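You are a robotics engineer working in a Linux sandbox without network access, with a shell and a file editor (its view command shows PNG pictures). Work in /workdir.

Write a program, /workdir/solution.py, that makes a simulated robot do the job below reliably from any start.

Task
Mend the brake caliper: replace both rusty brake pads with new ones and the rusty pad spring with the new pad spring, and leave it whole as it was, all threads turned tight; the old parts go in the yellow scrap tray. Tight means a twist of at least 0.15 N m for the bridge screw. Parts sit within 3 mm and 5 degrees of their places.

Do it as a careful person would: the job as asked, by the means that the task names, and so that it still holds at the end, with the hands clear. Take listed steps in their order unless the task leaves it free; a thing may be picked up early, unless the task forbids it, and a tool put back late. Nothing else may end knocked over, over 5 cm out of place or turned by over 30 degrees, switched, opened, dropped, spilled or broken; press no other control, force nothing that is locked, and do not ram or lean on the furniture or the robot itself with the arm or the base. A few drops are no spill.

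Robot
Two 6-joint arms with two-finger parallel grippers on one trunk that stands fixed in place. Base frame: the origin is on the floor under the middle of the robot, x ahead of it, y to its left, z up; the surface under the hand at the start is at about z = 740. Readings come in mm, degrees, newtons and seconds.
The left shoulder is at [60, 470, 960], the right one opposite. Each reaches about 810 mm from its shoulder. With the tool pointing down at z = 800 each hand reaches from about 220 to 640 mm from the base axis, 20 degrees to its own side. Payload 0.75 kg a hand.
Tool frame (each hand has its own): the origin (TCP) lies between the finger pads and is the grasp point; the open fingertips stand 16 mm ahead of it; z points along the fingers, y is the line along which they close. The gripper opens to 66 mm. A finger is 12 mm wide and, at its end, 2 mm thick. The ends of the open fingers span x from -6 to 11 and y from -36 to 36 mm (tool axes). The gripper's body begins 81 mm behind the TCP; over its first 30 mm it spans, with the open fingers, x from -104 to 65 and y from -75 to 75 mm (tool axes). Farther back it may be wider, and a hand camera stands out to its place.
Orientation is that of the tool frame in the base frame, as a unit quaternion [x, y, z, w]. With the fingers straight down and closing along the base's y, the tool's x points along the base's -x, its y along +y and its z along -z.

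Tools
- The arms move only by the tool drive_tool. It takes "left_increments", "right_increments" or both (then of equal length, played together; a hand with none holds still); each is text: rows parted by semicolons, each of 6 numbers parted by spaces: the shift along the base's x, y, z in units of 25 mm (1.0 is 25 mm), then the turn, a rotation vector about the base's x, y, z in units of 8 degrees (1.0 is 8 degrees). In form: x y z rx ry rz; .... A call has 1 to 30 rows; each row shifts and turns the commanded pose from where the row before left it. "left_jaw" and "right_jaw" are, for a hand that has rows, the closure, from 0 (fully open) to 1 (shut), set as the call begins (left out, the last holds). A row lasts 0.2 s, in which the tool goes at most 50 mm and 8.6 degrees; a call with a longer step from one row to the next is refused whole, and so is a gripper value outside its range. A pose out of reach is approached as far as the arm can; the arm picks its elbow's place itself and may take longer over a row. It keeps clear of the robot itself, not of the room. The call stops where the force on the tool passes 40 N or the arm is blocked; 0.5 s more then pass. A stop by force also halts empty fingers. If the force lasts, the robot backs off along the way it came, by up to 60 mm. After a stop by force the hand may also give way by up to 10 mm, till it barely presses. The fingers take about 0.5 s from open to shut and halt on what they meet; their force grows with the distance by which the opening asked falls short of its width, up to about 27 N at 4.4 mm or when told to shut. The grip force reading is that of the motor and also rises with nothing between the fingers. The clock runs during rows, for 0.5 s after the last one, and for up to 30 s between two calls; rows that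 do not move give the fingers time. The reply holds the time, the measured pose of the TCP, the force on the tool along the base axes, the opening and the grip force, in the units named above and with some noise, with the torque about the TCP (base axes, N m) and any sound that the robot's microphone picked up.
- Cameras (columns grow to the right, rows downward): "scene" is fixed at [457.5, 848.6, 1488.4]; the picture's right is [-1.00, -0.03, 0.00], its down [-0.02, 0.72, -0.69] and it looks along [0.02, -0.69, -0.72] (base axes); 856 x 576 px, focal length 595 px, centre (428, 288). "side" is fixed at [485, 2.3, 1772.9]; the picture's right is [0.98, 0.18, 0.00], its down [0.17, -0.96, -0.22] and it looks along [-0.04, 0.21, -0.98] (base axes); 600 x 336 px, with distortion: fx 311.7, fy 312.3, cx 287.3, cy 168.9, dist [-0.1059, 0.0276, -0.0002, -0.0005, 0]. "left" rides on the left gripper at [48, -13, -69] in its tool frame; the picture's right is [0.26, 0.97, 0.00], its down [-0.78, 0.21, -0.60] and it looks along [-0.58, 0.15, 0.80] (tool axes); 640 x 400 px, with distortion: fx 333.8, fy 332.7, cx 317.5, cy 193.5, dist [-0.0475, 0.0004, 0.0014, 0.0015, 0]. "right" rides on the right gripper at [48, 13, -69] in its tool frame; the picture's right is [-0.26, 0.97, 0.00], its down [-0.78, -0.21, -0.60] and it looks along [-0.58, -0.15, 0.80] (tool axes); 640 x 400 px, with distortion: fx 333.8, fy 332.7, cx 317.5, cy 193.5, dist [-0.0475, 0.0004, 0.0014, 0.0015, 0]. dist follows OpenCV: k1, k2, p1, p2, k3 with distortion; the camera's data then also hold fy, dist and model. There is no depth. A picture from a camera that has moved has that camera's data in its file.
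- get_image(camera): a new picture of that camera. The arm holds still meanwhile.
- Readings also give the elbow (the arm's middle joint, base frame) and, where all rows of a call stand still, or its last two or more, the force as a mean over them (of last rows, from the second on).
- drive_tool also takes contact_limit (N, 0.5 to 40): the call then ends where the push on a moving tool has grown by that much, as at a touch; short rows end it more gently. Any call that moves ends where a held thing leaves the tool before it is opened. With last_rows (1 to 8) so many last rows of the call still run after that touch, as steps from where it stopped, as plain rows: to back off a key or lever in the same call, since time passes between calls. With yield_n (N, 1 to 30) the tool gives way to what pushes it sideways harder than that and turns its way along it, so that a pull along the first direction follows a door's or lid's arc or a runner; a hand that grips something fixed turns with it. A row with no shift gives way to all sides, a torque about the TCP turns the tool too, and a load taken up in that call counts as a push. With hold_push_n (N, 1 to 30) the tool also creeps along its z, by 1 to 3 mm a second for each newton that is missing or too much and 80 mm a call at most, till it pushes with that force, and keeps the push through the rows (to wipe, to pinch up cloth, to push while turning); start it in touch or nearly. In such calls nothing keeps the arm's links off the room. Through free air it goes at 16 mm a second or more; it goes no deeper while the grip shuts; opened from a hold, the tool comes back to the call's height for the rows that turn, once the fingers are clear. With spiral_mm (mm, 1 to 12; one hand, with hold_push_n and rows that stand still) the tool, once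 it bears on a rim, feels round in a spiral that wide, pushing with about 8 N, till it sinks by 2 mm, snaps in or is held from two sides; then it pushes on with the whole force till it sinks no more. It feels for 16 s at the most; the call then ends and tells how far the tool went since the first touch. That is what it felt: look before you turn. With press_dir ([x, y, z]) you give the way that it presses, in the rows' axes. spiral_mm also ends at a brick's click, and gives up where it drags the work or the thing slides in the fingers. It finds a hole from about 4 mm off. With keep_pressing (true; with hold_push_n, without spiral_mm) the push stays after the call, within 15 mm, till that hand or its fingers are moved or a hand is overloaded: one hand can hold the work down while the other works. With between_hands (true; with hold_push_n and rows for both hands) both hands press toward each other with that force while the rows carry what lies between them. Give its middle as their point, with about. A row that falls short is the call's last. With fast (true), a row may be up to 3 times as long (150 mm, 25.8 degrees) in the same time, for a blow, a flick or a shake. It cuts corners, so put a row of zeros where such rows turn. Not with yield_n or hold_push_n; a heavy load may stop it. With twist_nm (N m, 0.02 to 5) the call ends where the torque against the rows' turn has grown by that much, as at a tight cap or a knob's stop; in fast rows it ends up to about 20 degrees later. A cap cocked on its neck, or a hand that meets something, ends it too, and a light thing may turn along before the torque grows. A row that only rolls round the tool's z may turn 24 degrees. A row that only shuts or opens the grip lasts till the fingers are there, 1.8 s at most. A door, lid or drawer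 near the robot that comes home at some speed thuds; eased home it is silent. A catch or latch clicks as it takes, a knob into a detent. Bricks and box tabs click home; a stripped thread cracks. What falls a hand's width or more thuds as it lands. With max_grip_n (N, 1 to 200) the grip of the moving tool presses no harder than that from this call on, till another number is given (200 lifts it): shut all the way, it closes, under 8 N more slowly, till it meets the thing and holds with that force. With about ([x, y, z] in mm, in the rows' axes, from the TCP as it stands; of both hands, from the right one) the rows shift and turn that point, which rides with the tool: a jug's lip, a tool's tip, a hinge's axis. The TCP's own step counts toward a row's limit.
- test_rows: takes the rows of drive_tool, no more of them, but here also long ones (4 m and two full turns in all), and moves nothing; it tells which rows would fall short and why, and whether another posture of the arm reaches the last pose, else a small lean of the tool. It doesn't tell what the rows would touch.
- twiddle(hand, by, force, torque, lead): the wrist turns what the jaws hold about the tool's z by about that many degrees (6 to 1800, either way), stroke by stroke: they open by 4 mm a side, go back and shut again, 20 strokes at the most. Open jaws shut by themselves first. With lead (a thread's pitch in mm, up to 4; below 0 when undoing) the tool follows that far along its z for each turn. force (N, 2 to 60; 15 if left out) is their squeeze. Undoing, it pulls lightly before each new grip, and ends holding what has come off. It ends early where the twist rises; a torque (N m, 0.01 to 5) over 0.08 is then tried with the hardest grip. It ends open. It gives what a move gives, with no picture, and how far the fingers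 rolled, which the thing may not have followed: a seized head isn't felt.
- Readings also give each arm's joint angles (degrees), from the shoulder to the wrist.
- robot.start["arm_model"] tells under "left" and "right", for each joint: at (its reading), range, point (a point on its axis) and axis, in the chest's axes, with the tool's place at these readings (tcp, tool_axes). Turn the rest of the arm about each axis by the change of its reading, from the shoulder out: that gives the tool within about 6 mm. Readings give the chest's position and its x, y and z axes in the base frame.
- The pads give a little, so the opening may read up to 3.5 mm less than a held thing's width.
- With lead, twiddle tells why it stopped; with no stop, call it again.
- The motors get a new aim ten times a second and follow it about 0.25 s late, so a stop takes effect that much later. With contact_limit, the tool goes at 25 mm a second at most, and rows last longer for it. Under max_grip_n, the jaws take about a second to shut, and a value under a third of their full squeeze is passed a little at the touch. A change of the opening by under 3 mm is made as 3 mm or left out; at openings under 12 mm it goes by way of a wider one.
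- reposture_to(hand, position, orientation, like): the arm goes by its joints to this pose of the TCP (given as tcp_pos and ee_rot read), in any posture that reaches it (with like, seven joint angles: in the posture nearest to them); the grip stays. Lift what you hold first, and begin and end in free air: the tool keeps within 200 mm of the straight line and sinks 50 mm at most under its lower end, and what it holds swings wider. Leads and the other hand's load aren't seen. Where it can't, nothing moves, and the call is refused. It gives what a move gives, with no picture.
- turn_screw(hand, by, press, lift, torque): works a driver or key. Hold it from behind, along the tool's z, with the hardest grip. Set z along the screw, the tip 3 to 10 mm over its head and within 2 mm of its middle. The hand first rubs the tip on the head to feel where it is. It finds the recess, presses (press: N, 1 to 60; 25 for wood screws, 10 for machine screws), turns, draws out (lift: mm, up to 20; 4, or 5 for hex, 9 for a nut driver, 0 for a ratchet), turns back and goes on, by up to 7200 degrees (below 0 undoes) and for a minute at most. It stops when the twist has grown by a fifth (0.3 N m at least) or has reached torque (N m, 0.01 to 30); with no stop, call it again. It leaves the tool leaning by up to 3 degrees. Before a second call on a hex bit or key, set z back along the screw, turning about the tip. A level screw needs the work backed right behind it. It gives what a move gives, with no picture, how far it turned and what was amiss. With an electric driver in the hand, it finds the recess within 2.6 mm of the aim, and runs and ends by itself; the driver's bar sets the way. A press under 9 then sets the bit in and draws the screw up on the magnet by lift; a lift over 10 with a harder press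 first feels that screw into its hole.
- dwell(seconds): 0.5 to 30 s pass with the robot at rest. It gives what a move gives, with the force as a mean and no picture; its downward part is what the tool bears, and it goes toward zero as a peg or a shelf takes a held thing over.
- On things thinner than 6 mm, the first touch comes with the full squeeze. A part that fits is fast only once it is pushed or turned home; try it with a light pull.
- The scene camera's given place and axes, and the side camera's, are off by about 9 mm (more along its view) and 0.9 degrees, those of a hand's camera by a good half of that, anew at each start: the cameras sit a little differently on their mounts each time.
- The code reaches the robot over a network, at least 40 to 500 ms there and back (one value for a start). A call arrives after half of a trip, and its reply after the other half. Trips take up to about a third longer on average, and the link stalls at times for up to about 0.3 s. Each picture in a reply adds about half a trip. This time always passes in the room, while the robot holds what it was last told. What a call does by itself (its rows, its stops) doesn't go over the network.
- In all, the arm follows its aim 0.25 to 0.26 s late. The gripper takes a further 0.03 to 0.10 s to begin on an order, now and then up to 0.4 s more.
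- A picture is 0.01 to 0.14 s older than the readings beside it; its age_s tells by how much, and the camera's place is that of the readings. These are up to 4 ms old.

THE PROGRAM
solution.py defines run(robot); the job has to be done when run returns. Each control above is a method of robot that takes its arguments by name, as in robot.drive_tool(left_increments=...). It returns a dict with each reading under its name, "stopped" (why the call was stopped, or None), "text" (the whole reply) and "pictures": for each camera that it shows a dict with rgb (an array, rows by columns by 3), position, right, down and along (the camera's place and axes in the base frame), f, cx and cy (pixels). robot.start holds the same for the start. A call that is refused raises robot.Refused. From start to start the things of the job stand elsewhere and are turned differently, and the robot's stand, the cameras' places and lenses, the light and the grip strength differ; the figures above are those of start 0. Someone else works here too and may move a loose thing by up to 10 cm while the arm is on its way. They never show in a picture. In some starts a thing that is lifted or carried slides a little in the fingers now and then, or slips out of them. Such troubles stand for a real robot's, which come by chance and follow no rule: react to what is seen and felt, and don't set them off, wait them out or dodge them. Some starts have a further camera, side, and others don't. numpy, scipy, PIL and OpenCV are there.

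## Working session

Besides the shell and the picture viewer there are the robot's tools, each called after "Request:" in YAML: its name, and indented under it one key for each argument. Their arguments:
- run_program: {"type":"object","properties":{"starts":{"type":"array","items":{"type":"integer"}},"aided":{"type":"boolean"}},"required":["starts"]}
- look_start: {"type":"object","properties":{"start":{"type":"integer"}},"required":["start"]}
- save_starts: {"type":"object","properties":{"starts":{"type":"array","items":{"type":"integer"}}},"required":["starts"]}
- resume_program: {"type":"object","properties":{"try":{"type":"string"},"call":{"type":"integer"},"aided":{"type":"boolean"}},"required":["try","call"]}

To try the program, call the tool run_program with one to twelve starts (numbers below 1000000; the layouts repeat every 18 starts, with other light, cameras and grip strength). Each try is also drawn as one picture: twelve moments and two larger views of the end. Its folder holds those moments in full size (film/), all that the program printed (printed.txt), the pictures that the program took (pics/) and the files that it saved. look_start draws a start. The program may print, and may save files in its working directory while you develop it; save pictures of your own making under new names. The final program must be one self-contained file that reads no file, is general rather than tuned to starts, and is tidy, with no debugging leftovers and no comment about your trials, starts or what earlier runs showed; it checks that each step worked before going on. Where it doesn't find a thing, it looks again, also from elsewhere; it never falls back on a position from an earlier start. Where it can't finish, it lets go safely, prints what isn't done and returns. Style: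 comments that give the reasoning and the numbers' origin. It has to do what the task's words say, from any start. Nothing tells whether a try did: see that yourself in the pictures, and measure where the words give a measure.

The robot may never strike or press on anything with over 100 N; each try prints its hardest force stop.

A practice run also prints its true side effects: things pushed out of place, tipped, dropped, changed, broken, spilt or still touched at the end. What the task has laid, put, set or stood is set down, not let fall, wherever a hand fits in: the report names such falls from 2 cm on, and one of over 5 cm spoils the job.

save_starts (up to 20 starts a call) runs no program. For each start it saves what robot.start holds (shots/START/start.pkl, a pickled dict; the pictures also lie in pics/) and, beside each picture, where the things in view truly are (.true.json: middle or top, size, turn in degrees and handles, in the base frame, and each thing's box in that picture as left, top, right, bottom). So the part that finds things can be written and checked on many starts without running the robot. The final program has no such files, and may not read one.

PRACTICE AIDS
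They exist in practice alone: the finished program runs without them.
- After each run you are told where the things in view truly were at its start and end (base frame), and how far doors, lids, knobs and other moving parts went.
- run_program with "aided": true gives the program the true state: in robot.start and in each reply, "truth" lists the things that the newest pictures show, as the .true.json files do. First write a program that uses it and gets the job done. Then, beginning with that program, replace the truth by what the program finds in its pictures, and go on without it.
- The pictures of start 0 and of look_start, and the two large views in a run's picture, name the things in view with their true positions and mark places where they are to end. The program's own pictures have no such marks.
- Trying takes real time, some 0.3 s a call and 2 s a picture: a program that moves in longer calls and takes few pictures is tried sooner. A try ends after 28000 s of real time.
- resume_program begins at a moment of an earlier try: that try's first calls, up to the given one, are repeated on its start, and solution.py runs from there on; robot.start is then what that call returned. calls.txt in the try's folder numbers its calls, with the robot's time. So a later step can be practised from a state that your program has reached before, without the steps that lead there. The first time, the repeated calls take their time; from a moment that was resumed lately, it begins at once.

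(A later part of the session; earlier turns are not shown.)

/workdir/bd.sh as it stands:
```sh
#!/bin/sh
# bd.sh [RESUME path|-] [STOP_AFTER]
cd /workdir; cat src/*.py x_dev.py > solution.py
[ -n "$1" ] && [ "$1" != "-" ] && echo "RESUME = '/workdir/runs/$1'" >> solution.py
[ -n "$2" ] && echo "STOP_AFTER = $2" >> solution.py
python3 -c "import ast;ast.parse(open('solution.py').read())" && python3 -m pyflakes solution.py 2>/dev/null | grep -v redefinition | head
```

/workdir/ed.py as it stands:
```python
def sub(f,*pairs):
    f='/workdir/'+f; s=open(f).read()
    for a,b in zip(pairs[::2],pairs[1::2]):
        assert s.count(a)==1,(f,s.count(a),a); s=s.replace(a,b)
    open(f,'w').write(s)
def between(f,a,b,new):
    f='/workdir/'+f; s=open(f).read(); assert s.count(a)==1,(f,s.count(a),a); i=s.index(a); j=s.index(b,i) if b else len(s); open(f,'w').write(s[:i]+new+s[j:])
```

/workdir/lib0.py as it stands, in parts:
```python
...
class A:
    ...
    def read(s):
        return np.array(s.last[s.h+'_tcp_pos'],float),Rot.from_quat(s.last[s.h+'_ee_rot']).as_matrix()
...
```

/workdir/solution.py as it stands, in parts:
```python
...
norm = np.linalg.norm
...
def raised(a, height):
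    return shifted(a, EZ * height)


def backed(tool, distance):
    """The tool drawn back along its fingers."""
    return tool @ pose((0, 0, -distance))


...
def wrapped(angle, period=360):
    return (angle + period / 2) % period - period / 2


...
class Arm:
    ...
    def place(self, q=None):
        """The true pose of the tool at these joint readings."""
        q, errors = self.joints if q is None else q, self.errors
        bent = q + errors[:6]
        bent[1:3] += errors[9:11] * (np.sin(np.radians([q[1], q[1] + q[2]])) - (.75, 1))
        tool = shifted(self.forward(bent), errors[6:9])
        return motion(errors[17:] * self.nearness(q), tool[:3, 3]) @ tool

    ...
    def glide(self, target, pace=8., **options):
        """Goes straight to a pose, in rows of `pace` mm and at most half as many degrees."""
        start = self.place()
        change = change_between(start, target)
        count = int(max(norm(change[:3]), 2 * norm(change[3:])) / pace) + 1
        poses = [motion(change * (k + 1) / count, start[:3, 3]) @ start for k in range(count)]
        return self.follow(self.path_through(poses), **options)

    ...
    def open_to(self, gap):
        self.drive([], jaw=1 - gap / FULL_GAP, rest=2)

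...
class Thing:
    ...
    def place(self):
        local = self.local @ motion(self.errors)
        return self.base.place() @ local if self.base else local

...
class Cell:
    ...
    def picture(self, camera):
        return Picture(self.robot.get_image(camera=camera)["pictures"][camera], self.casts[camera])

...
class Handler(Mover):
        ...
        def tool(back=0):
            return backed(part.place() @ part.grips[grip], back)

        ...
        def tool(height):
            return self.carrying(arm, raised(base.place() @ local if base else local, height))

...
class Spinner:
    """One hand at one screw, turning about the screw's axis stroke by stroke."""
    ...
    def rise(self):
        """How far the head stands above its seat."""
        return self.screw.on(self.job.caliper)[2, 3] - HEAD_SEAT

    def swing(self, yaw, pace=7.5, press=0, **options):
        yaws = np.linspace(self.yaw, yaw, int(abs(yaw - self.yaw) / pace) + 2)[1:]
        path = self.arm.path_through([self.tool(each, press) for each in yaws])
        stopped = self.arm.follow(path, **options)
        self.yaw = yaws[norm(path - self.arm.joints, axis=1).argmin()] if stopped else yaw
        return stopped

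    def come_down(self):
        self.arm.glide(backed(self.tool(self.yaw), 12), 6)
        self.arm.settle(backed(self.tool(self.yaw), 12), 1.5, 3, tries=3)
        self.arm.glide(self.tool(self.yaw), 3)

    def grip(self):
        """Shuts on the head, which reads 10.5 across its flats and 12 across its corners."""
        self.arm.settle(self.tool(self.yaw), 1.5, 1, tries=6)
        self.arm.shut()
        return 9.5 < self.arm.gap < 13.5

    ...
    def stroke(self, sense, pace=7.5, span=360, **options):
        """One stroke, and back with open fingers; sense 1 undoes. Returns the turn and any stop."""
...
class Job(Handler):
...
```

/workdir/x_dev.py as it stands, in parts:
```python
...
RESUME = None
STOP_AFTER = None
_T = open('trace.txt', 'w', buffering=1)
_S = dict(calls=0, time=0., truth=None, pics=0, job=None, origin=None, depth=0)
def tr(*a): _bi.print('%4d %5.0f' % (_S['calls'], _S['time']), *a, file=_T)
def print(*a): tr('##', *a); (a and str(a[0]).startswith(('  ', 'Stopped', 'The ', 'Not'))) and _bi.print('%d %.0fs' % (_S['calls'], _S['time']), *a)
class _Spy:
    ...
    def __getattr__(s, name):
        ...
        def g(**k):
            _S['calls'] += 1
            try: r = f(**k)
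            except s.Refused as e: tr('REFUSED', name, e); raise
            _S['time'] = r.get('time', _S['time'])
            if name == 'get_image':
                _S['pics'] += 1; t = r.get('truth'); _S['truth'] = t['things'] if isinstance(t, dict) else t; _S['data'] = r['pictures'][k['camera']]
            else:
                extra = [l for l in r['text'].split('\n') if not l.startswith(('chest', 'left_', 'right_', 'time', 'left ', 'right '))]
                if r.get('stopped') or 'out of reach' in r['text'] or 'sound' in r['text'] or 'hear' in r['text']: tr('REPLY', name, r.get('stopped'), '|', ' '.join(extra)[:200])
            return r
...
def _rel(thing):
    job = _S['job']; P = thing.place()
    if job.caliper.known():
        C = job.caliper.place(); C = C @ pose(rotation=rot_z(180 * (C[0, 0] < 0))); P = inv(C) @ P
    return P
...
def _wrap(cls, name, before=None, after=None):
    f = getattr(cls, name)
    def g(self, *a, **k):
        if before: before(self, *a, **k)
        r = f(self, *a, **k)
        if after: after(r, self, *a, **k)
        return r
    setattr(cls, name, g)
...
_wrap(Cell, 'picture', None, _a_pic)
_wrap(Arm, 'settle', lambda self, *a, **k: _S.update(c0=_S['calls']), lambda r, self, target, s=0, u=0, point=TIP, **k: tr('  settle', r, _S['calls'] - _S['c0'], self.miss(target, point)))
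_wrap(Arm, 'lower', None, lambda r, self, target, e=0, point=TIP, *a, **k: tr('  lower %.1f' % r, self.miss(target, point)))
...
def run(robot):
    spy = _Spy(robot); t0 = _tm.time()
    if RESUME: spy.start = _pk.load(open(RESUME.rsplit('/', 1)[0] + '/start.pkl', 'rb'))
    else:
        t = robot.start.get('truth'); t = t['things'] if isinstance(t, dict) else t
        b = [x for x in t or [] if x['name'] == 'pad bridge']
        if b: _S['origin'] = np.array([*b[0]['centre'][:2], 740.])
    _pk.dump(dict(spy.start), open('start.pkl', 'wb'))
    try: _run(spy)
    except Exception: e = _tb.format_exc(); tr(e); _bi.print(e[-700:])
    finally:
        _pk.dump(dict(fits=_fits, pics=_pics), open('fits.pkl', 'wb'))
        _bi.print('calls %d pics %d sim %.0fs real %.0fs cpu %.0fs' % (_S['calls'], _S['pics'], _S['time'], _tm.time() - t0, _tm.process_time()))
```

```bash
cd /workdir && cat > trs.py <<'E'
import sys,re
# screw summary: one short token per look / stroke
f='runs/%s/trace.txt'%sys.argv[1];out=[];lo,hi=(int(sys.argv[2]),int(sys.argv[3])) if len(sys.argv)>2 else (0,1e9)
for l in open(f):
    try: c=int(l.split()[0])
    except: continue
    if not lo<=c<=hi: continue
    if '##' in l or 'spinner' in l: out.append('\n'+l.strip()[:110]+' ')
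    elif ' stroke' in l:
        m=re.search(r'stroke (\d+) (.*?) (?:gap ([\d.-]+) mz ([\d.-]+) lag ([\d.-]+))? ?rise',l);st=m[2]
        out.append('[%s%s g%s m%s]'%(m[1],'' if st=='None' else ' TQ' if 'torque' in st else ' EJ' if 'left the' in st else ' '+st[:20],m[3],m[4]))
    elif 'screw' in l and 'learn' in l:
        m=re.search(r'screw (\w+) (\S+).*at \[(.*?)\](?:.*ERR \[(.*?)\] yaw (\S+) tilt (\S+))?',l);z=float(m[3].split()[2])-103.5
        out.append('%s%.1f'%('' if m[1]=='ok' else 'NO',z)+('(%.0f,%s%s)'%(z-float(m[4].split()[2])+.5,m[5],'' if m[6]=='0' else ' t'+m[6]) if m[4] else ''))
print(' '.join(out))
E
python3 trs.py 021_start9 60 409; grep -v "settle\|caliper ok" runs/021_start9/trace.txt | cut -c1-190 | awk '$1>=385 && $1<=410' | grep -v "screw\|stroke"; python3 trs.py 021_start4 60 420;python3 trs.py 021_start4 800 1200
```

```text
70   187 ## undo the first screw  
75   194 spinner right 20 -45 45  0.1(-0,0) [70 g10.4 m0.02] [90 g10.4 m0.07] [90 g11.9 m0.07] [90 g11.6 m0.07] 1.3(2,23) [0 False gNone mNone] 0.7(2,23) [90 g11.9 m0.08] [90 g10.7 m0.05] [90 g11.9 m0.07] [90 g10.4 m0.06] 2.8(3,31) [90 g11.9 m0.09] [90 g10.4 m-0.07] [90 g10.4 m0.09] [90 g11.9 m0.07] 4.2(4,4) [90 g10.4 m0.10] [90 g11.9 m0.12] [90 g10.4 m0.08] [90 g11.9 m0.05] 5.6(5,0) [90 g10.4 m0.05] [90 g11.9 m0.08] [90 g10.4 m0.07] [90 g11.9 m0.03] 6.3(7,-2) [90 g10.4 m0.08] [90 g10.4 m0.02] [90 g11.9 m0.02] [90 g10.4 m0.09] 7.8(8,-28) [90 g11.9 m0.05] [90 g10.4 m0.09] [90 g11.9 m0.02] [90 g10.4 m0.09] 7.7(8,-26) [90 g11.9 m0.06] [90 g10.4 m0.09] 7.6(8,1) [0 EJ g0.0 m-0.03] 7.7(8,1) 
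290   563 ## undo the second screw  
295   571 spinner right 0 -160 160  0.1(-0,0) [70 g10.4 m0.04] [320 g10.4 m-0.01] 1.8(2,-14) [320 g10.4 m0.04] 2.7(3,46) [320 g10.4 m-0.00] 4.4(4,-74) [320 g10.4 m0.04] 5.2(5,-13) [320 g10.4 m0.03] 6.4(6,46) [320 g10.4 m0.03] 7.4(7,-74) 7.6(7,-56) [0 EJ g0.0 m0.01] 7.4(7,-56) 7.7(7,-57) [0 False gNone mNone] 7.5(7,-57) 
396   779 ## take off the bridge  
409   796 ##   the bridge slipped out of the fingers; trying again 
 388   770   shut 0.0 force 25
 396   779 ## take off the bridge
 396   779 CHECKPOINT 3
 396   779 pick bridge right grip 13 lean 20 [ 33.  58.  47.  16.  65. 115.] at [ -0.   0. 104.] yaw -0 tilt 0 ERR [-0.  0. -0.] yaw 0 tilt 0
 399   784   learn#68 p56 r bridge ok 80/0.99 d 0.1/0.0 at [  0.   0. 104.] yaw 0 tilt 0 ERR [ 0.  0. -0.] yaw 0 tilt 0
 401   786   learn#70 p57 r bridge ok 81/0.99 d 0.0/0.0 at [  0.   0. 104.] yaw -0 tilt 0 ERR [ 0.  0. -0.] yaw -0 tilt 0
 405   789   learn#72 p58 r bridge ok 84/0.98 d 0.2/0.1 at [  0.   0. 104.] yaw 0 tilt 0 ERR [0. 0. 0.] yaw 0 tilt 0
 407   793   shut 25.2 force 31
 408   796 REPLY drive_tool stopped in row 8 (right hand): the held thing left the tool; the commanded pose is now the measured one | stopped in row 8 (right hand): the held thing left the t
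 409   796 ##   the bridge slipped out of the fingers; trying again
 409   796 find bridge

68   213 ## undo the first screw  
76   243 spinner left 0 -160 160  0.0(0,0) [70 g10.5 m0.06] [320 g10.5 m0.01] 1.3(2,1) [320 g10.6 m0.04] 2.5(3,60) [320 g10.5 m0.07] 3.4(4,-60) [320 g10.6 m0.01] 4.6(5,-0) [320 g10.5 m-0.01] 5.7(6,61) [320 g10.5 m0.06] 6.6(7,-60) 6.7(7,-41) [0 False gNone mNone] 6.7(7,-41) [320 g10.5 m0.02] 7.6(8,-0) [320 g11.9 m0.25] 7.9(8,24) [320 g11.7 m0.03] 8.2(8,23) 
192   558 ## undo the second screw  
200   588 spinner right 25 -55 55  -0.2(-0,0) [70 g10.5 m0.03] [110 g10.5 m0.12] [110 g10.5 m0.08] [110 g10.5 m0.10] 0.9(2,-43) [110 g10.5 m-0.11] [110 g10.6 m0.09] [110 g10.5 m0.09] 2.3(3,-42) [110 g10.5 m0.11] [110 g10.6 m0.08] [110 g10.5 m0.10] 3.6(4,-43) [110 g10.6 m0.07] [110 g10.5 m0.12] [110 g10.6 m0.10] 4.7(6,-42) [110 g10.6 m0.09] [110 g10.3 m0.09] [110 g10.5 m0.10] 6.0(7,-43) [110 g10.5 m0.10] [110 g10.5 m0.10] [110 g10.5 m0.11] 7.2(8,-42) [110 g11.4 m0.12] [110 g10.5 m0.12] [110 g10.6 m0.14] 7.3(8,-45) [110 g10.5 m0.09] [110 g10.5 m0.11] [110 g10.5 m0.11] 7.1(8,-43) 
355   972 ## take off the bridge  
382  1045 ## scrap the rusty spring  
413  1115 ## scrap the first rusty pad 
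[320 g10.5 m-0.02] 6.6(7,-39) [320 g11.8 m-0.02] 5.7(6,-84) [320 g11.9 m-0.03] 4.5(5,57) [320 g10.5 m0.01] 3.4(4,19) [320 g10.5 m-0.04] 2.3(3,-39) [320 g10.5 m-0.01] 1.3(2,81) [320 g10.5 m-0.04] 0.3(1,20) [54 TQ g10.6 m-0.08] 0.3(-0,53) [5 TQ g11.2 m-0.04] 
880  2185 ## tighten the second screw  
888  2215 spinner right 20 -45 45  [90 g10.5 m-0.10] [90 g10.3 m-0.05] [90 g11.8 m-0.08] [90 g11.5 m0.08] 6.3(7,4) [90 g10.5 m-0.11] [90 g11.9 m-0.12] [90 g10.5 m-0.09] [90 g11.7 m-0.07] 5.0(5,36) [90 g10.5 m-0.06] [90 g11.9 m-0.11] [90 g10.5 m-0.06] [90 g12.1 m-0.12] 3.9(4,34) [90 g11.5 m-0.10] [90 g11.9 m-0.09] [90 g11.8 m-0.06] [90 g11.8 m-0.07] 2.5(3,43) [90 g11.8 m-0.08] [90 g10.5 m-0.08] [90 g12.1 m-0.14] [90 g11.8 m-0.10] 1.1(1,70) [90 g11.8 m-0.10] 0.8(1,-16) [90 g11.8 m-0.09] 0.5(1,71) [90 g11.8 m-0.16] 0.2(0,-15) [90 g12.0 m-0.16] 0.1(-0,19) [9 TQ g11.9 m0.08] 0.1(-0,20) [70 g11.9 m-0.25] [5 TQ g10.8 m-0.22] 0.0(0,20) [2 TQ g10.9 m-0.02] 
1146  2724 ## The caliper is mended. 
```

```bash
cd /workdir && python3 trs.py 021_start5 780 1272
```

```text
[100 g12.2 m0.09] [100 g11.9 m-0.06] [100 g11.9 m-0.14] 5.3(6,28) [100 g12.2 m-0.13] [100 g10.6 m-0.15] [100 g10.6 m-0.16] 4.1(5,-22) [100 g12.1 m-0.10] [100 g10.6 m-0.11] [100 g10.6 m-0.10] 3.0(4,-82) 3.2(4,-87) [0 False gNone mNone] [100 g10.4 m-0.10] 2.8(3,59) [0 False gNone mNone] 2.7(3,59) [100 g10.6 m-0.10] [100 g10.6 m-0.07] [100 g10.6 m-0.08] 1.6(2,38) [100 g10.6 m-0.09] [100 g10.6 m-0.13] [100 g10.4 m-0.12] 0.5(1,37) [100 g12.1 m-0.15] 0.1(-0,-53) [100 g12.1 m-0.13] 0.1(-0,-53) [100 g12.1 m-0.14] 0.2(0,-52) [100 g12.1 m-0.20] 0.2(0,-51) [100 g12.1 m-0.15] 0.1(-0,-51) [100 g12.1 m-0.21] 0.2(0,-51) 0.4(0,-51) [0 False gNone mNone] 0.2(0,-51) [100 g12.1 m-0.19] 0.2(0,-50) [100 g12.1 m-0.18] 0.2(0,-49) [100 g12.1 m-0.13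] 0.2(0,-50) [100 g12.1 m-0.17] 0.2(0,-50) [100 g12.1 m-0.20] -0.1(0,-50) -0.3(0,-49) [0 stopped in row 16 (l g0.0 m-0.01] 0.0(0,-49) [100 g12.1 m-0.20] -0.2(-0,-49) [100 g12.1 m-0.08] -0.1(0,-48) [100 g12.1 m-0.21] 0.2(0,-48) [100 g12.1 m-0.15] 0.0(0,-47) 
1059  2184 ##   the first screw does not get tight; trying again  
1066  2198 spinner left 20 -50 50  [100 g12.1 m-0.18] 0.1(-0,-47) [100 g12.1 m-0.19] 0.0(0,-46) [100 g12.1 m-0.17] 0.1(-0,-46) 0.2(0,-46) [0 False gNone mNone] 0.1(-0,-46) 0.2(0,-46) [0 EJ g0.0 m0.06] 0.1(-0,-46) [100 g11.9 m-0.18] 0.0(0,-46) [100 g12.1 m-0.16] 0.2(0,-46) [19 TQ g11.0 m-0.02] 0.1(-0,-46) [70 g11.0 m0.01] [100 g11.9 m-0.18] 0.1(-0,-46) [100 g11.9 m-0.19] 0.0(0,-46) [100 g11.9 m-0.22] 0.2(0,-46) [100 g11.9 m-0.18] -0.2(-0,-46) [100 g11.9 m-0.13] 0.2(0,-45) [100 g11.9 m-0.19] 0.1(-0,-45) [19 TQ g10.8 m0.01] 0.0(0,-45) [70 g10.8 m0.05] [100 g11.9 m-0.15] 0.2(0,-45) [100 g11.9 m-0.17] 0.0(0,-45) 0.2(0,-45) [0 False gNone mNone] 0.3(-0,-45) 0.2(0,-45) [0 False gNone mNone] 0.3(-0,-45) [100 g11.9 m-0.20] 0.1(-0,-45) [100 g11.9 m-0.22] 0.2(0,-45) [100 g11.9 m-0.14] 0.1(-0,-45) [100 g11.9 m-0.20] -0.1(0,-44) 0.3(-0,-44) [0 False gNone mNone] 0.2(0,-44) 
1272  2593 ##   the first screw does not get tight; trying again 
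```

```bash
cd /workdir && cat > trs2.py <<'E'
import sys,re
f='runs/%s/trace.txt'%sys.argv[1];lo,hi=int(sys.argv[2]),int(sys.argv[3]);out=[]
for l in open(f):
    try: c=int(l.split()[0])
    except: continue
    if not lo<=c<=hi: continue
    if 'settle' in l: m=re.search(r'settle (\w+) (\d+) \[(.*?)\]',l);v=[float(x) for x in m[3].split()];s='n%s %.1f %.1f z%.1f'%(m[2],v[0],v[1],-v[2])
    if 'shut' in l: s+=' s'+l.split()[3]
    if ' stroke' in l:
        m=re.search(r'stroke (\d+) (.*?) (?:gap ([\d.-]+) mz ([\d.-]+) lag ([\d.-]+))? ?rise (\S+)',l);st=m[2]
        out.append('[%s>%s%s g%s m%s r%s]'%(s,m[1],'' if st=='None' else ' TQ' if 'torque' in st else ' EJ' if 'left the' in st else ' '+st[:5],m[3],m[4],m[6]))
print('\n'.join('  '.join(out[i:i+3]) for i in range(0,len(out),3)))
E
python3 trs2.py 021_start5 780 1272; echo; python3 trs2.py 021_start9 220 396; grep -h shut runs/021_start?/trace.txt | awk '{print FILENAME,$6}' | sort | uniq -c | sort -rn | head -5; for s in 0 4 5 9; do grep -m3 shut runs/021_start$s/trace.txt | tail -1; done
```

```text
    162 - 23
     86 - 33
     36 - 31
     22 - 24
     18 - 27
  94   261   shut 11.8 force 28
 102   308   shut 11.7 force 33
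  96   253   shut 10.6 force 23
  99   231   shut 11.9 force 31Traceback (most recent call last):
  File "/workdir/trs2.py", line 11, in <module>
    out.append('[%s>%s%s g%s m%s r%s]'%(s,m[1],'' if st=='None' else ' TQ' if 'torque' in st else ' EJ' if 'left the' in st else ' '+st[:5],m[3],m[4],m[6]))
                                        ^
NameError: name 's' is not defined. Did you mean: 'st'?
Traceback (most recent call last):
  File "/workdir/trs2.py", line 11, in <module>
    out.append('[%s>%s%s g%s m%s r%s]'%(s,m[1],'' if st=='None' else ' TQ' if 'torque' in st else ' EJ' if 'left the' in st else ' '+st[:5],m[3],m[4],m[6]))
                                        ^
NameError: name 's' is not defined. Did you mean: 'st'?
```

```bash
cd /workdir && sed -i "s/;out=\[\]$/;out=[];s=''/" trs2.py; python3 trs2.py 021_start5 780 1150; echo; python3 trs2.py 021_start9 240 396
```

```text
[>100 g12.2 m0.09 r6.0]  [n6 -0.5 -1.2 z-5.1 s11.9>100 g11.9 m-0.06 r5.7]  [n6 3.2 -1.4 z-8.2 s11.7>100 g11.9 m-0.14 r5.3]
[n6 0.4 -0.5 z-0.2 s12.2>100 g12.2 m-0.13 r5.0]  [n6 -0.1 -2.1 z-1.7 s10.6>100 g10.6 m-0.15 r4.6]  [n4 0.9 0.7 z0.7 s10.6>100 g10.6 m-0.16 r4.3]
[n6 1.4 -0.2 z-1.8 s12.1>100 g12.1 m-0.10 r3.7]  [n6 1.1 -2.1 z-4.0 s12.1>100 g10.6 m-0.11 r3.4]  [n4 0.0 -0.3 z-0.5 s11.9>100 g10.6 m-0.10 r3.0]
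[n1 -0.6 0.5 z-1.4>0 False gNone mNone r3.2]  [n5 -0.4 -1.0 z1.0 s10.4>100 g10.4 m-0.10 r2.8]  [n0 0.4 0.1 z0.6>0 False gNone mNone r2.8]
[n0 -0.5 0.1 z-0.8 s10.6>100 g10.6 m-0.10 r2.4]  [n3 1.0 0.0 z-0.2 s11.9>100 g10.6 m-0.07 r2.0]  [n0 0.3 -1.0 z-0.1 s10.6>100 g10.6 m-0.08 r1.7]
[n0 0.4 0.0 z-0.5 s11.9>100 g10.6 m-0.09 r1.3]  [n0 -0.4 0.2 z-0.6 s11.9>100 g10.6 m-0.13 r0.9]  [n2 -0.1 0.6 z0.5 s10.4>100 g10.4 m-0.12 r0.6]
[n4 -0.8 -0.1 z-0.4 s11.9>100 g12.1 m-0.15 r0.1]  [n0 0.3 0.0 z0.4 s11.0>100 g12.1 m-0.13 r-0.0]  [n0 0.1 0.5 z0.5 s11.2>100 g12.1 m-0.14 r0.0]
[n5 0.9 -0.5 z-0.5 s11.2>100 g12.1 m-0.20 r0.0]  [n5 -0.1 -0.7 z-0.2 s11.2>100 g12.1 m-0.15 r0.0]  [n3 0.3 -0.3 z0.5 s11.2>100 g12.1 m-0.21 r0.0]
[n0 0.1 0.4 z2.8>0 False gNone mNone r0.4]  [n0 -0.3 -0.7 z-0.3 s11.2>100 g12.1 m-0.19 r0.0]  [n0 0.0 0.3 z0.2 s11.3>100 g12.1 m-0.18 r0.0]
[n0 0.2 -0.0 z0.8 s11.3>100 g12.1 m-0.13 r0.0]  [n0 -0.5 0.1 z0.9 s11.3>100 g12.1 m-0.17 r0.0]  [n5 -1.0 0.3 z0.9 s11.3>100 g12.1 m-0.20 r0.0]
[n2 0.5 -1.2 z-0.2>0 stopp g0.0 m-0.01 r-0.0]  [n2 -0.8 -0.2 z-0.5 s11.5>100 g12.1 m-0.20 r0.0]  [n4 -0.0 -0.1 z-0.4 s11.5>100 g12.1 m-0.08 r0.0]
[n2 -0.9 0.4 z-0.1 s12.1>100 g12.1 m-0.21 r0.0]  [n0 0.7 -0.5 z-0.5 s11.5>100 g12.1 m-0.15 r-0.0]  [n0 -1.1 1.0 z0.1 s11.5>100 g12.1 m-0.18 r0.0]
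[n0 -0.1 0.3 z-0.4 s11.5>100 g12.1 m-0.19 r0.0]  [n0 0.7 -0.2 z0.6 s11.5>100 g12.1 m-0.17 r0.0]  [n3 1.4 0.5 z-4.5>0 False gNone mNone r0.2]
[n0 1.3 -0.1 z0.5>0 EJ g0.0 m0.06 r0.2]  [n2 0.1 -1.3 z-0.6 s11.5>100 g11.9 m-0.18 r0.0]  [n2 -0.1 -0.4 z-0.3 s11.5>100 g12.1 m-0.16 r-0.0]
[n0 0.4 0.9 z-0.5 s11.5>19 TQ g11.0 m-0.02 r0.1]  [n0 0.2 0.4 z-0.1 s11.5>70 g11.0 m0.01 r0.0]  [n0 0.7 0.9 z0.6 s11.5>100 g11.9 m-0.18 r-0.0]

[ s11.9>90 g11.9 m0.05 r7.7]  [n0 0.4 -0.9 z0.0 s10.7>90 g10.4 m0.09 r7.7]  [n0 0.3 0.4 z-0.4 s11.9>90 g11.9 m0.02 r7.7]
[n2 0.3 0.6 z-0.7 s10.7>90 g10.4 m0.09 r7.7]  [n6 0.9 0.6 z-0.7 s11.9>90 g11.9 m0.06 r7.7]  [n1 -0.6 -0.1 z-0.6 s10.7>90 g10.4 m0.09 r7.7]
[n2 -1.1 -0.5 z1.8>0 EJ g0.0 m-0.03 r7.6]  [n2 0.3 0.1 z0.8 s10.7>70 g10.4 m0.04 r0.3]  [n1 0.7 0.2 z0.4 s10.7>320 g10.4 m-0.01 r1.4]
[n1 0.6 1.2 z-1.0 s11.6>320 g10.4 m0.04 r2.9]  [n2 -0.5 -0.3 z-0.1 s11.6>320 g10.4 m-0.00 r3.9]  [n3 0.5 0.6 z-0.0 s10.4>320 g10.4 m0.04 r5.6]
[n4 -0.3 -0.4 z0.3 s11.6>320 g10.4 m0.03 r6.3]  [n4 0.3 -0.3 z0.1 s11.6>320 g10.4 m0.03 r7.5]  [n3 -0.4 0.3 z2.5>0 EJ g0.0 m0.01 r7.6]
[n0 -1.4 0.1 z1.8>0 False gNone mNone r7.7]
```

```bash
cd /workdir && cat > trv.sh <<'E'
#!/bin/sh
# trv.sh run from to : trace without the routine caliper fits
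awk -v a=$2 -v b=$3 '$1>=a && $1<=b' /workdir/runs/$1/trace.txt | grep -v "caliper ok\|CHECKPOINT" | sed 's/  */ /g; s/\[ /[/g; s/ \]/]/g; s/learn#/#/; s/ tilt / t/g; s/ yaw / y/g' | cut -c1-${4:-150}
E
chmod +x trv.sh; ./trv.sh 021_start5 380 700 | grep -v "settle True" | head -150
```

```text
 380 885 release at [71.2 -377.5 7.4] y-80 t0 ERR [5.2 1.5 -26.6] y1 t0 lead [-0. 1.1 1. 1.1 -0.9 -0.8]
 384 891 ## scrap the rusty spring
 387 899 #71 p57 r scrap tray ok 143/0.76 d 0.6/0.2 at [10.7 280. 21.7] y2 t0 ERR [0.7 -0. 1.7] y0 t0
 387 899 pick rusty spring right grip 5 lean 20 [51. 58. 48. -20. 63. 59.] at [0. -0. 96.3] y-0 t0 ERR [0. -0. 0.3] y0 t0
 390 907 #73 p58 r rusty spring ok 39/0.89 d 0.2/0.0 at [0. -0. 96.3] y0 t0 ERR [0. -0. 0.3] y0 t0
 392 909 #75 p59 r rusty spring NO 29/0.54 d 0.0/0.0 at [0. -0. 96.3] y0 t0 ERR [0. -0. 0.3] y0 t0
 399 916 #77 p60 r rusty spring NO 22/0.41 d 0.0/0.0 at [0. -0. 96.3] y0 t0 ERR [0. -0. 0.3] y0 t0
 401 920 shut 20.3 force 23
 404 924 #78 p61 r rusty spring ok 107/0.93 d 1.5/1.0 at [1.5 0.1 126.5] y-1 t1 ERR [-1.5 0.1 0.5] y0 t1
 404 924 set_down None [320. -25. 740.] 100
 408 940 #79 p62 r rusty spring ok 151/0.91 d 0.1/0.4 at [-155.4 23.1 33.5] y101 t0 ERR [0.6 -1.9 -0.5] y1 t0
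 410 944 release at [-155.8 23.3 6.6] y100 t1 ERR [0.2 -1.7 -27.4] y-0 t0 lead [-0.1 1.5 -0.1 -0. -0. -0.3]
 414 950 pick rusty spring left grip 28 lean 0 [-62. 68. 43. -1. 68. 19.] at [-155.8 23.4 7.] y100 t0 ERR [0.2 -1.6 -27.] y-0 t0
 420 974 #80 p63 l rusty spring ok 152/0.99 d 2.7/0.0 at [-155.8 25.9 7.2] y100 t0 ERR [0.2 -0.1 1.2] y-0 t0
 422 976 #81 p64 l rusty spring ok 133/0.96 d 0.4/0.1 at [-156. 26. 7.3] y100 t0 ERR [-0. -0. 1.3] y-0 t0
 427 981 #82 p65 l rusty spring ok 133/0.95 d 0.2/0.1 at [-156. 26.1 7.3] y100 t0 ERR [-0. 0.1 1.3] y-0 t0
 431 986 settle False 3 [0.7 -0.9 2.3 -0.9 -0.5 -0.3]
 432 988 shut 20.7 force 23
 435 991 #83 p66 l rusty spring ok 120/0.81 d 4.0/0.5 at [-155.8 24.6 35.7] y99 t1 ERR [-0.8 -0.4 0.7] y0 t1
 438 1000 #84 p67 l scrap tray ok 79/1.00 d 3.1/0.4 at [11.2 281.6 22.9] y2 t0 ERR [1.2 1.6 2.9] y0 t0
 438 1000 #85 p67 l rusty spring ok 128/0.87 d 0.1/0.0 at [39.1 320.8 55.4] y163 t1 ERR [-0.9 -0.2 0.4] y-0 t1
 438 1000 set_down scrap tray [31.5 38.1 4.] 160
 440 1002 #86 p68 l scrap tray ok 65/1.00 d 0.2/0.1 at [11.2 281.7 23.] y2 t0 ERR [1.2 1.7 3.] y0 t0
 440 1002 #87 p68 l rusty spring ok 119/0.82 d 0.0/0.1 at [40.4 322. 33.6] y163 t1 ERR [-0.6 0. -0.4] y-0 t1
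 444 1008 release at [43.5 319.8 10.4] y162 t0 ERR [2.5 -2.2 -23.6] y-1 t1 lead [0.1 0.1 1.4 0.1 -1.3 0.2]
 448 1014 ## scrap the first rusty pad
 450 1018 #88 p69 l scrap tray NO 54/0.56 d 0.0/0.0 at [11.2 281.7 23.] y2 t0 ERR [1.2 1.7 3.] y0 t0
 450 1018 find scrap tray
 454 1027 #89 p71 l scrap tray ok 169/0.77 d 3.1/0.3 at [10.5 284.1 22.3] y2 t0 ERR [0.5 4.1 2.3] y-0 t0
 454 1027 found True [485.5 235.6 740.] 2
 454 1027 pick rusty pad left grip 35 lean 35 [-45. 61. 47. -33. 50. -118.] at [-18.5 -0. 76.] y0 t0 ERR [-0.5 -0. 0.] y0 t0
 458 1039 #91 p72 l rusty pad ok 21/0.80 d 0.0/0.0 at [-18.5 -0. 76.] y0 t0 ERR [-0.5 -0. 0.] y0 t0
 460 1041 #93 p73 l rusty pad ok 29/0.83 d 0.0/0.0 at [-18.5 -0. 76.] y-0 t0 ERR [-0.5 -0. 0.] y-0 t0
 462 1044 #95 p74 l rusty pad NO 36/0.52 d 0.0/0.0 at [-18.5 -0. 76.] y-0 t0 ERR [-0.5 -0. 0.] y-0 t0
 466 1050 shut 4.7 force 23
 469 1054 #96 p75 l rusty pad ok 86/0.91 d 1.6/1.7 at [-18.8 0.6 140.6] y-1 t1 ERR [0.2 0.6 1.6] y0 t2
 473 1072 #97 p76 l scrap tray NO 69/0.46 d 0.0/0.0 at [10.4 284.2 22.3] y2 t0 ERR [0.4 4.2 2.3] y-0 t0
 473 1072 #98 p76 l rusty pad ok 94/0.89 d 0.1/0.2 at [-36.2 283.7 88.5] y-178 t1 ERR [-0.2 -0.3 0.5] y-0 t1
 473 1072 set_down scrap tray [-47.8 -0.1 36.] -180
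 475 1074 #99 p77 l scrap tray ok 78/0.66 d 2.6/0.3 at [12.2 283.9 22.6] y2 t0 ERR [2.2 3.9 2.6] y0 t0
 475 1074 #100 p77 l rusty pad ok 95/0.91 d 0.0/0.1 at [-35.7 282.6 62.3] y-178 t0 ERR [-1.7 -0.4 0.3] y-0 t0
 478 1079 release at [-35.1 281.5 36.] y-178 t0 ERR [-1.1 -1.5 -26.] y-0 t0 lead [0.2 1.7 -0.5 0.1 -0.5 -0.4]
 482 1086 ## scrap the second rusty pad
 484 1092 #101 p78 l scrap tray ok 57/0.66 d 0.1/0.0 at [12.2 283.9 22.7] y2 t0 ERR [2.2 3.9 2.7] y0 t0
 484 1092 pick rusty pad right grip 4 lean 25 [38. 60. 45. 20. 62. -60.] at [18.5 0. 76.] y180 t0 ERR [-0.5 0. 0.] y0 t0
 489 1111 #103 p79 r rusty pad ok 22/0.90 d 0.1/0.0 at [18.5 -0. 76.] y-180 t0 ERR [-0.5 -0. 0.] y0 t0
 491 1113 #105 p80 r rusty pad ok 45/0.93 d 0.1/0.0 at [18.5 0. 76.] y-180 t0 ERR [-0.5 0. 0.] y0 t0
 493 1115 #107 p81 r rusty pad ok 46/0.90 d 0.1/0.0 at [18.6 0. 76.] y-180 t0 ERR [-0.4 0. 0.] y0 t0
 497 1121 shut 4.7 force 23
 500 1126 #108 p82 r rusty pad ok 45/0.94 d 0.3/0.1 at [20.4 -0.1 141.7] y180 t0 ERR [-0.6 0.9 -0.3] y-0 t0
 500 1126 set_down None [370. 50. 772.] 180
 502 1133 #109 p83 r rusty pad ok 48/0.96 d 0.1/0.3 at [-106.3 99.5 62.] y180 t1 ERR [0.7 0.5 -1.] y-0 t1
 506 1140 release at [-104.7 100.3 31.3] y180 t1 ERR [2.3 1.3 -31.7] y-0 t1 lead [0. 1.5 -0.2 -0.1 -0.5 -0.5]
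 510 1146 pick rusty pad left grip 28 lean 0 [-53. 55. 58. -1. 66. 38.] at [-104.7 100.2 33.6] y180 t0 ERR [2.3 1.2 -29.4] y-0 t1
 516 1169 #110 p84 l rusty pad ok 70/0.96 d 0.4/0.1 at [-104.6 100.6 33.6] y180 t0 ERR [-0.6 0.6 1.6] y-0 t0
 518 1171 #111 p85 l rusty pad ok 83/0.99 d 0.4/0.1 at [-104.9 100.7 33.5] y180 t0 ERR [-0.9 0.7 1.5] y-0 t0
 521 1174 #112 p86 l rusty pad ok 80/0.99 d 0.1/0.0 at [-104.9 100.6 33.5] y180 t0 ERR [-0.9 0.6 1.5] y-0 t0
 525 1180 shut 4.7 force 23
 528 1183 #113 p87 l rusty pad ok 84/1.00 d 1.1/0.2 at [-103.6 100.6 63.8] y179 t0 ERR [-0.6 0.6 0.8] y0 t0
 530 1189 #114 p88 l scrap tray ok 100/0.62 d 1.5/0.1 at [13.2 284. 22.7] y2 t0 ERR [3.2 4. 2.7] y0 t0
 530 1189 #115 p88 l rusty pad ok 79/0.98 d 0.2/0.0 at [33.6 247.8 92.8] y-118 t0 ERR [-1.4 -0.2 0.8] y0 t1
 530 1189 set_down scrap tray [16. -35.7 36.] -120
 532 1191 #116 p89 l scrap tray ok 70/0.63 d 0.1/0.0 at [13.2 284.1 22.7] y2 t0 ERR [3.2 4.1 2.7] y0 t0
 532 1191 #117 p89 l rusty pad ok 76/0.98 d 0.1/0.0 at [32.6 248.1 64.5] y-118 t0 ERR [-1.4 0.1 0.5] y-0 t1
 535 1196 release at [32.7 248.1 36.1] y-118 t0 ERR [-1.3 0.1 -27.9] y-0 t1 lead [-0.3 1.1 1.1 0.2 -0.8 -0.4]
 539 1202 ## fit the first new pad
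 539 1202 pick new pad right grip 25 lean 15 [13. 51. 67. 15. 60. -84.] at [77.9 -260.3 35.5] y0 t0 ERR [0.9 -0.3 -0.5] y0 t0
 545 1222 #118 p90 r rack ok 56/0.98 d 0.2/0.0 
 545 1222 #119 p90 r new pad ok 44/1.00 d 0.3/0.6 at [77.6 -260.4 35.5] y0 t1 ERR [0.6 -0.4 -0.5] y0 t0
 547 1223 #120 p91 r rack ok 69/0.99 d 0.2/0.0 
 547 1223 #121 p91 r new pad ok 52/0.98 d 0.2/0.1 at [77.5 -260.3 35.5] y-0 t1 ERR [0.5 -0.3 -0.5] y-0 t0
 550 1226 #122 p92 r rack ok 64/0.98 d 0.2/0.0 
 550 1226 #123 p92 r new pad ok 69/1.00 d 0.2/0.2 at [77.5 -260.2 35.6] y-0 t1 ERR [0.5 -0.2 -0.4] y-0 t0
 554 1231 settle False 3 [-0.3 -0.3 -1. 0.3 0.7 -0.3]
 555 1233 shut 4.7 force 23
 557 1235 #124 p93 r new pad ok 108/0.98 d 0.9/0.3 at [77.5 -262.1 61.9] y1 t1 ERR [0.5 -0.1 -1.1] y1 t0
 560 1244 #126 p94 r new pad ok 86/0.94 d 0.1/0.2 at [-16.8 -10.1 196.] y-0 t1 ERR [0.2 0.9 -0.] y-0 t1
 562 1247 #128 p95 r new pad ok 66/0.77 d 0.1/0.0 at [-17.3 0.8 147.2] y-0 t0 ERR [0.7 0.8 -0.8] y-0 t1
 569 1254 settle False 6 [-1. -0.9 -1.5 0.4 0.7 -0.]
 570 1254 #130 p96 r new pad ok 71/0.89 d 0.0/0.1 at [-13.8 -0.2 141.6] y0 t10 ERR [0.2 0.8 0.6] y0 t9
 572 1257 lower -0.7 [-0.3 0.6 0.7 0. -0.3 0.1]
 573 1259 lower -2.6 [-0.3 -1.9 2.6 -0. -0.3 -0.3]
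 574 1261 lower 0.8 [-1.4 -0.1 -0.8 -0.2 0. -0.1]
 576 1264 lower -2.4 [-1.9 1. 2.4 -0. 0.1 0.2]
 577 1266 lower -2.4 [0.3 1.6 2.4 0.1 -0.5 0.]
 578 1267 lower 0.4 [0.8 0.3 -0.4 -0.1 -0.4 0.]
 578 1267 release at [-19.5 -0.3 76.4] y-0 t0 ERR [-5.5 0.7 -64.6] y-0 t9 lead [0.3 0.9 0.6 -0.5 -0.6 0.1]
 583 1273 #132 p97 r new pad ok 81/0.96 d 0.4/0.3 at [-18.6 0.3 76.3] y0 t0 ERR [0.4 -0.7 0.3] y0 t0
 583 1273 ## fit the second new pad
 583 1273 pick new pad right grip 33 lean 25 [31. 53. 66. -24. 75. -50.] at [23.9 -260.3 35.7] y0 t0 ERR [0.9 -0.3 -0.3] y0 t0
 586 1278 #133 p98 r rack ok 76/0.85 d 0.4/0.1 
 586 1278 #134 p98 r new pad ok 42/1.00 d 0.3/0.2 at [23.6 -260.3 35.7] y0 t0 ERR [0.6 -0.3 -0.3] y0 t0
 588 1280 #135 p99 r rack ok 104/0.84 d 0.3/0.0 
 588 1280 #136 p99 r new pad ok 64/1.00 d 0.4/0.1 at [23.6 -260. 36.1] y0 t0 ERR [0.6 -0. 0.1] y0 t0
 592 1284 #137 p100 r rack ok 105/0.82 d 0.2/0.1 
 592 1284 #138 p100 r new pad ok 67/1.00 d 0.3/0.1 at [23.7 -260.1 36.3] y0 t0 ERR [0.7 -0.1 0.3] y0 t0
 596 1290 shut 4.7 force 24
 598 1292 #139 p101 r new pad ok 52/0.91 d 1.2/0.5 at [23.8 -260.4 62.8] y-0 t1 ERR [0.8 -0.4 -0.2] y-0 t1
 602 1307 #141 p102 r new pad ok 50/0.77 d 0.1/0.2 at [18.9 -18. 188.7] y-180 t0 ERR [-0.1 -0. 0.7] y0 t0
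 604 1309 #143 p103 r new pad ok 53/0.75 d 0.0/0.1 at [17.1 -0.1 146.1] y-180 t0 ERR [0.1 -0.1 1.1] y0 t1
 607 1312 #145 p104 r new pad ok 47/0.78 d 0.2/0.1 at [14.5 -0.9 141.6] y-180 t9 ERR [-0.5 0.1 0.6] y0 t9
 608 1315 lower -1.3 [0.7 1.5 1.3 0.3 0. -0.2]
 609 1316 lower 1.1 [2.5 -3.8 -1.1 -0. -0. -0.5]
 610 1318 lower 1.1 [2.4 -2.2 -1.1 -0. -0.2 -0.5]
 611 1320 lower 1.5 [1.9 -0.7 -1.5 -0.2 -0.1 -0.1]
 612 1323 lower -0.0 [0.5 1.3 0. 0.1 0.1 0.1]
 614 1325 lower 0.4 [-1. 0.7 -0.4 -0.4 0.1 0.1]
 614 1325 release at [19.5 -0.6 76.4] y180 t0 ERR [38.5 -1.6 0.4] y-0 t0 lead [0.4 1.6 0.2 -0.1 -0.2 0.1]
 619 1331 #147 p105 r new pad ok 91/0.93 d 0.7/0.6 at [18.6 0.6 76.3] y180 t1 ERR [-0.4 -0.4 0.3] y-0 t0
 619 1331 ## fit the new spring
 619 1331 pick new spring right grip 24 lean 20 [36. 41. 103. -37. 28. 80.] at [-37.9 -222.6 6.1] y166 t0 ERR [2.1 -0.6 0.1] y-0 t0
 623 1344 #148 p106 r new spring ok 122/0.82 d 0.8/0.2 at [-38.3 -222.8 6.3] y166 t0 ERR [1.7 -0.8 0.3] y-0 t0
 625 1346 #149 p107 r new spring ok 160/0.87 d 0.6/0.2 at [-38.1 -223. 6.4] y166 t0 ERR [1.9 -1. 0.4] y-0 t0
 628 1349 #150 p108 r new spring ok 133/0.84 d 0.3/0.2 at [-38. -223. 6.5] y166 t0 ERR [2. -1. 0.5] y-0 t0
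 630 1353 shut 19.6 force 23
 632 1355 #151 p109 r new spring ok 145/0.85 d 0.7/0.1 at [-36.4 -220.5 37.7] y166 t1 ERR [1.6 -0.5 -0.3] y0 t0
 635 1367 #153 p110 r new spring ok 140/0.84 d 0.1/0.3 at [-13.8 1. 173.7] y-180 t0 ERR [0.2 -1. 0.7] y0 t1
 637 1369 #155 p111 r new spring ok 132/0.79 d 0.0/0.1 at [0.6 -1.3 128.2] y180 t0 ERR [0.6 -0.3 0.2] y1 t1
 640 1372 #157 p112 r new spring ok 146/0.86 d 0.0/0.0 at [1.3 0.2 123.9] y-179 t15 ERR [0.3 -0.8 0.9] y1 t15
 641 1374 lower -1.1 [-0.5 3.3 1.1 0.2 -0.4 0.2]
 642 1376 lower -2.1 [-3.9 3.7 2.1 0.2 -0.2 0.7]
 643 1378 lower -0.3 [-1.6 2.2 0.3 0.3 0.1 0.1]
 647 1383 lower 0.9 [-0.3 0.3 -0.9 0.1 0.1 -0.]
 647 1383 release at [0.3 -0.4 97.3] y-180 t0 ERR [-0.7 -1.4 -25.7] y0 t15 lead [-0.2 1.6 1. 0.1 -1.2 0.5]
 652 1390 #159 p113 r new spring ok 143/0.97 d 1.1/0.9 at [-0.5 -0.1 97.3] y-180 t1 ERR [-0.5 -0.1 1.3] y0 t0
 652 1390 ## put the bridge back
 655 1401 #160 p114 r bridge ok 147/0.99 d 1.1/0.1 at [70.5 -376.3 6.9] y-80 t0 ERR [1.5 -0.3 -1.1] y0 t0
 655 1401 pick bridge right grip 24 lean 20 [5. 45. 92. 3. 23. -8.] at [70.5 -376.3 6.9] y-80 t0 ERR [1.5 -0.3 -1.1] y0 t0
 658 1409 #161 p115 r bridge ok 57/1.00 d 0.8/0.1 at [70.7 -376.5 6.9] y-80 t0 ERR [1.7 -0.5 -1.1] y0 t0
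 660 1411 #162 p116 r bridge ok 68/0.99 d 0.5/0.0 at [70.7 -376.6 7.] y-80 t0 ERR [1.7 -0.6 -1.] y0 t0
 662 1413 #163 p117 r bridge ok 74/0.95 d 0.1/0.1 at [70.7 -376.6 6.9] y-80 t0 ERR [1.7 -0.6 -1.1] y0 t0
 664 1417 shut 25.4 force 23
 666 1419 #164 p118 r bridge ok 71/0.99 d 0.8/0.5 at [71.7 -376.1 36.8] y-79 t0 ERR [1.7 -1.1 -1.2] y-0 t0
 669 1431 #166 p119 r bridge ok 28/1.00 d 0.1/0.1 at [0.7 -15.2 173.4] y-0 t0 ERR [0.7 1.8 -0.6] y1 t0
 671 1433 #168 p120 r bridge ok 50/0.86 d 0.2/0.1 at [-1.3 -1.4 129.1] y0 t1 ERR [0.7 1.6 -0.9] y0 t1
 676 1440 lower 0.8 [0.5 -0.9 -0.8 -0.1 0. 0.]
 676 1440 release at [-0.5 0.5 104.8] y-0 t0 ERR [1.5 3.5 -25.2] y-0 t1 lead [0.1 1. 0.5 0.1 -0.3 -0.3]
 680 1446 ## drop the first screw into its hole
 688 1470 spinner left 20 -50 50
 694 1481 shut 12.1 force 23
 696 1483 #172 p123 l first screw ok 44/0.98 d 0.2/0.2 at [-0. 56.2 111.2] y-0 t0 ERR [-0. 0.2 0.2] y-67 t0
```

```bash
cd /workdir && python3 - <<'E'
from ed import *
sub('x_dev.py','''_wrap(Arm, 'settle',''','''_drv = []
_wrap(Arm, 'drive', lambda self, aims, *a, **k: _S.update(d0=(self.joints.copy(), self.aim.copy())), lambda r, self, aims, *a, **k: _drv.append(dict(
    side=self.side, call=_S['calls'], t=_S['time'], q0=_S['d0'][0], aim0=_S['d0'][1], aims=np.array(aims), q=self.joints.copy(), aim=self.aim.copy(), sag=self.sag.copy(), touching=self.touching,
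    held=bool(self.held), stop=r, k=k, M=self.reply[self.side + '_moment'], F=self.reply[self.side + '_wrist_force'], gap=self.gap)))
_wrap(Arm, 'settle',''',"dict(fits=_fits, pics=_pics)","dict(fits=_fits, pics=_pics, drv=_drv)",
"            _S['calls'] += 1\n","            _S['calls'] += 1\n            if _S['time'] > LIMIT: raise RuntimeError('harness time limit')\n","STOP_AFTER = None\n","STOP_AFTER = None\nLIMIT = 3600\n")
E
cat > x7.py <<'E'

def _yaw(sp):
    sp.job.picture(sp.arm.side); c = _rel(sp.screw)[:3, 3] + _S['origin']
    ts = [t for t in _S['truth'] if t['name'] == 'bridge screw' and norm(t['centre'][:2] - c[:2]) < 10]
    return wrapped(-90 - ts[0]['yaw']) if ts else None
def _exp(job):
    sp = Spinner(job, job.screws[WHICH]); sp.come_down()
    def cycle(tw, h=0, pace=2.5, span=70):
        sp.higher = 0; sp.screw.local = raised(sp.screw.local, -sp.rise())
        y = _yaw(sp)
        while y is not None and y > -35:
            sp.stroke(1, 2.5, 45); y = _yaw(sp)
        sp.higher = h; sp.screw.local = raised(sp.screw.local, -sp.rise()); out = []
        for k in range(3):
            t, st = sp.stroke(-1, pace, span, **(dict(twist_nm=tw) if tw else {})); y1 = _yaw(sp)
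            out.append('%s%.0f>%s' % ('TQ' if 'torque' in str(st) else 'EJ' if st else '', t, y1))
            if st and k: break
        _bi.print('lean', sp.lean, 'tw', tw, 'h', h, 'pace', pace, 'from', y, *out)
    for lean in LEANS:
        sp.lean = lean; sp.low, sp.high = -40, 40; sp.arm.glide(backed(sp.tool(0), 12), 5); sp.yaw = 0; sp.come_down()
        for tw in (.05, .1, .15, .19, None): cycle(tw)
        if lean:
            cycle(None, -.9); cycle(None, .9); cycle(None, 0, 5)
Job.steps = lambda self: (_S.update(k=1), [('exp', lambda: _exp(self))])[1]
WHICH, LEANS = 1, (0, 22)
E
grep CHECKPOINT runs/021_start5/trace.txt | head -3; ./bd.sh 021_start5/ck01.pkl; cat x7.py >> solution.py
```

```text
   0     0 CHECKPOINT 0
  65   189 CHECKPOINT 1
 271   582 CHECKPOINT 2
```

Request:
resume_program:
  try: "021_start5"
  call: 65
  aided: true

```text
start 5: the program ran to its end; ended at 1109 s after 473 calls; force stops 0; side effects: none; picture: runs/022_start5/film.png
truly, at the start (base frame, mm): new brake pad middle [498.0, -310.0, 776.0], turned -90.0 degrees; new brake pad middle [552.0, -310.0, 776.0], turned -90.0 degrees; new pad spring middle [435.0, -272.0, 746.0], turned 76.0 degrees; pad bridge middle [475.0, -50.0, 844.0], turned -90.0 degrees; bridge screw middle [475.0, 6.0, 843.0], turned -90.0 degrees; bridge screw middle [475.0, -106.0, 843.0], turned -90.0 degrees; rusty brake pad middle [456.0, -50.0, 816.0], turned -90.0 degrees; rusty brake pad middle [494.0, -50.0, 816.0], turned 90.0 degrees; rusty pad spring middle [475.0, -50.0, 836.0], turned -90.0 degrees; scrap top [485.0, 230.0, 744.0], turned -88.0 degrees; green t-handle hex key middle [320.0, -364.0, 800.0], turned -180.0 degrees; yellow scrap tray middle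 [485.0, 230.0, 760.0], turned -88.0 degrees
truly, at the end (base frame, mm): new brake pad middle [498.0, -310.0, 776.0], turned -90.0 degrees; new brake pad middle [552.0, -310.0, 776.0], turned -90.0 degrees; new pad spring middle [435.0, -272.0, 746.0], turned 76.0 degrees; pad bridge middle [475.0, -50.0, 844.0], turned -90.0 degrees; bridge screw middle [475.0, 6.0, 843.0], turned -89.0 degrees; bridge screw middle [475.0, -106.0, 843.0], turned -95.0 degrees; rusty brake pad middle [456.0, -50.0, 816.0], turned -90.0 degrees; rusty brake pad middle [494.0, -50.0, 816.0], turned 90.0 degrees; rusty pad spring middle [475.0, -50.0, 836.0], turned -90.0 degrees; scrap top [485.0, 230.0, 744.0], turned -88.0 degrees; green t-handle hex key middle [320.0, -364.0, 800.0], turned -180.0 degrees; yellow scrap tray middle [485.0, 230.0, 760.0], turned -88.0 degrees
lean 0 tw 0.05 h 0 pace 2.5 from -45.0 70>-5.0 TQ22>-2.0
lean 0 tw 0.1 h 0 pace 2.5 from -45.0 70>-4.0 70>5.0 TQ36>6.0
lean 0 tw 0.15 h 0 pace 2.5 from -45.0 70>-4.0 TQ27>3.0
lean 0 tw 0.19 h 0 pace 2.5 from -45.0 70>-8.0 70>6.0 TQ34>6.0
lean 0 tw None h 0 pace 2.5 from -45.0 70>0.0 EJ0>10.0
lean 22 tw 0.05 h 0 pace 2.5 from -45.0 70>-5.0 TQ17>-5.0
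lean 22 tw 0.1 h 0 pace 2.5 from -45.0 70>-4.0 TQ24>1.0
lean 22 tw 0.15 h 0 pace 2.5 from -45.0 70>-5.0 70>6.0 TQ31>6.0
lean 22 tw 0.19 h 0 pace 2.5 from -45.0 70>-5.0 70>5.0 70>7.0
lean 22 tw None h 0 pace 2.5 from -45.0 70>-5.0 70>6.0 70>7.0
lean 22 tw None h -0.9 pace 2.5 from -46.0 70>-2.0 70>-1.0 70>0.0
lean 22 tw None h 0.9 pace 2.5 from -46.0 70>-11.0 70>6.0 70>6.0
lean 22 tw None h 0 pace 5 from -35.0 70>-2.0 70>4.0 70>5.0
534 1095s The caliper is mended.
calls 538 pics 68 sim 1109s real 671s cpu 17s
```

```bash
cd /workdir && python3 - <<'E'
s=open('x7.py').read()
i=s.index('def _exp');j=s.index('Job.steps =')
s=s[:i]+'''def _exp(job):
    sp = Spinner(job, job.screws[WHICH]); sp.come_down(); a = sp.arm
    for lean in LEANS:
        sp.lean = lean; sp.low, sp.high = -40, 40; a.glide(backed(sp.tool(0), 12), 5); sp.yaw = 0; sp.come_down()
        sp.screw.local = raised(sp.screw.local, -sp.rise()); sp.swing(-20); sp.grip(); sp.swing(40, 2.5, touching=True); out = []
        y = _yaw(sp); _bi.print('lean', lean, 'gap', a.gap, 'from', y)
        for yaw in [40 + y + 30, 40 + y + 22, *np.arange(40 + y + 14, 40 + y - 44, -3)] if y < -32 else []:
            sp.swing(yaw, 2.5, touching=True); M = np.mean([job.robot.dwell(seconds=.5)[a.side + '_moment'] for _ in range(5)], axis=0)
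            out.append('%.0f:%s m%.2f/%.2f lag%.1f g%.1f' % (yaw, _yaw(sp), M[2], -M @ a.place()[:3, 2], (a.aim - a.joints)[5], a.gap))
        _bi.print(' | '.join(out)); a.open_to(24)
'''+s[j:]
open('x7.py','w').write(s)
E
./bd.sh 021_start5/ck01.pkl; cat x7.py >> solution.py
```

```text
(no output)
```

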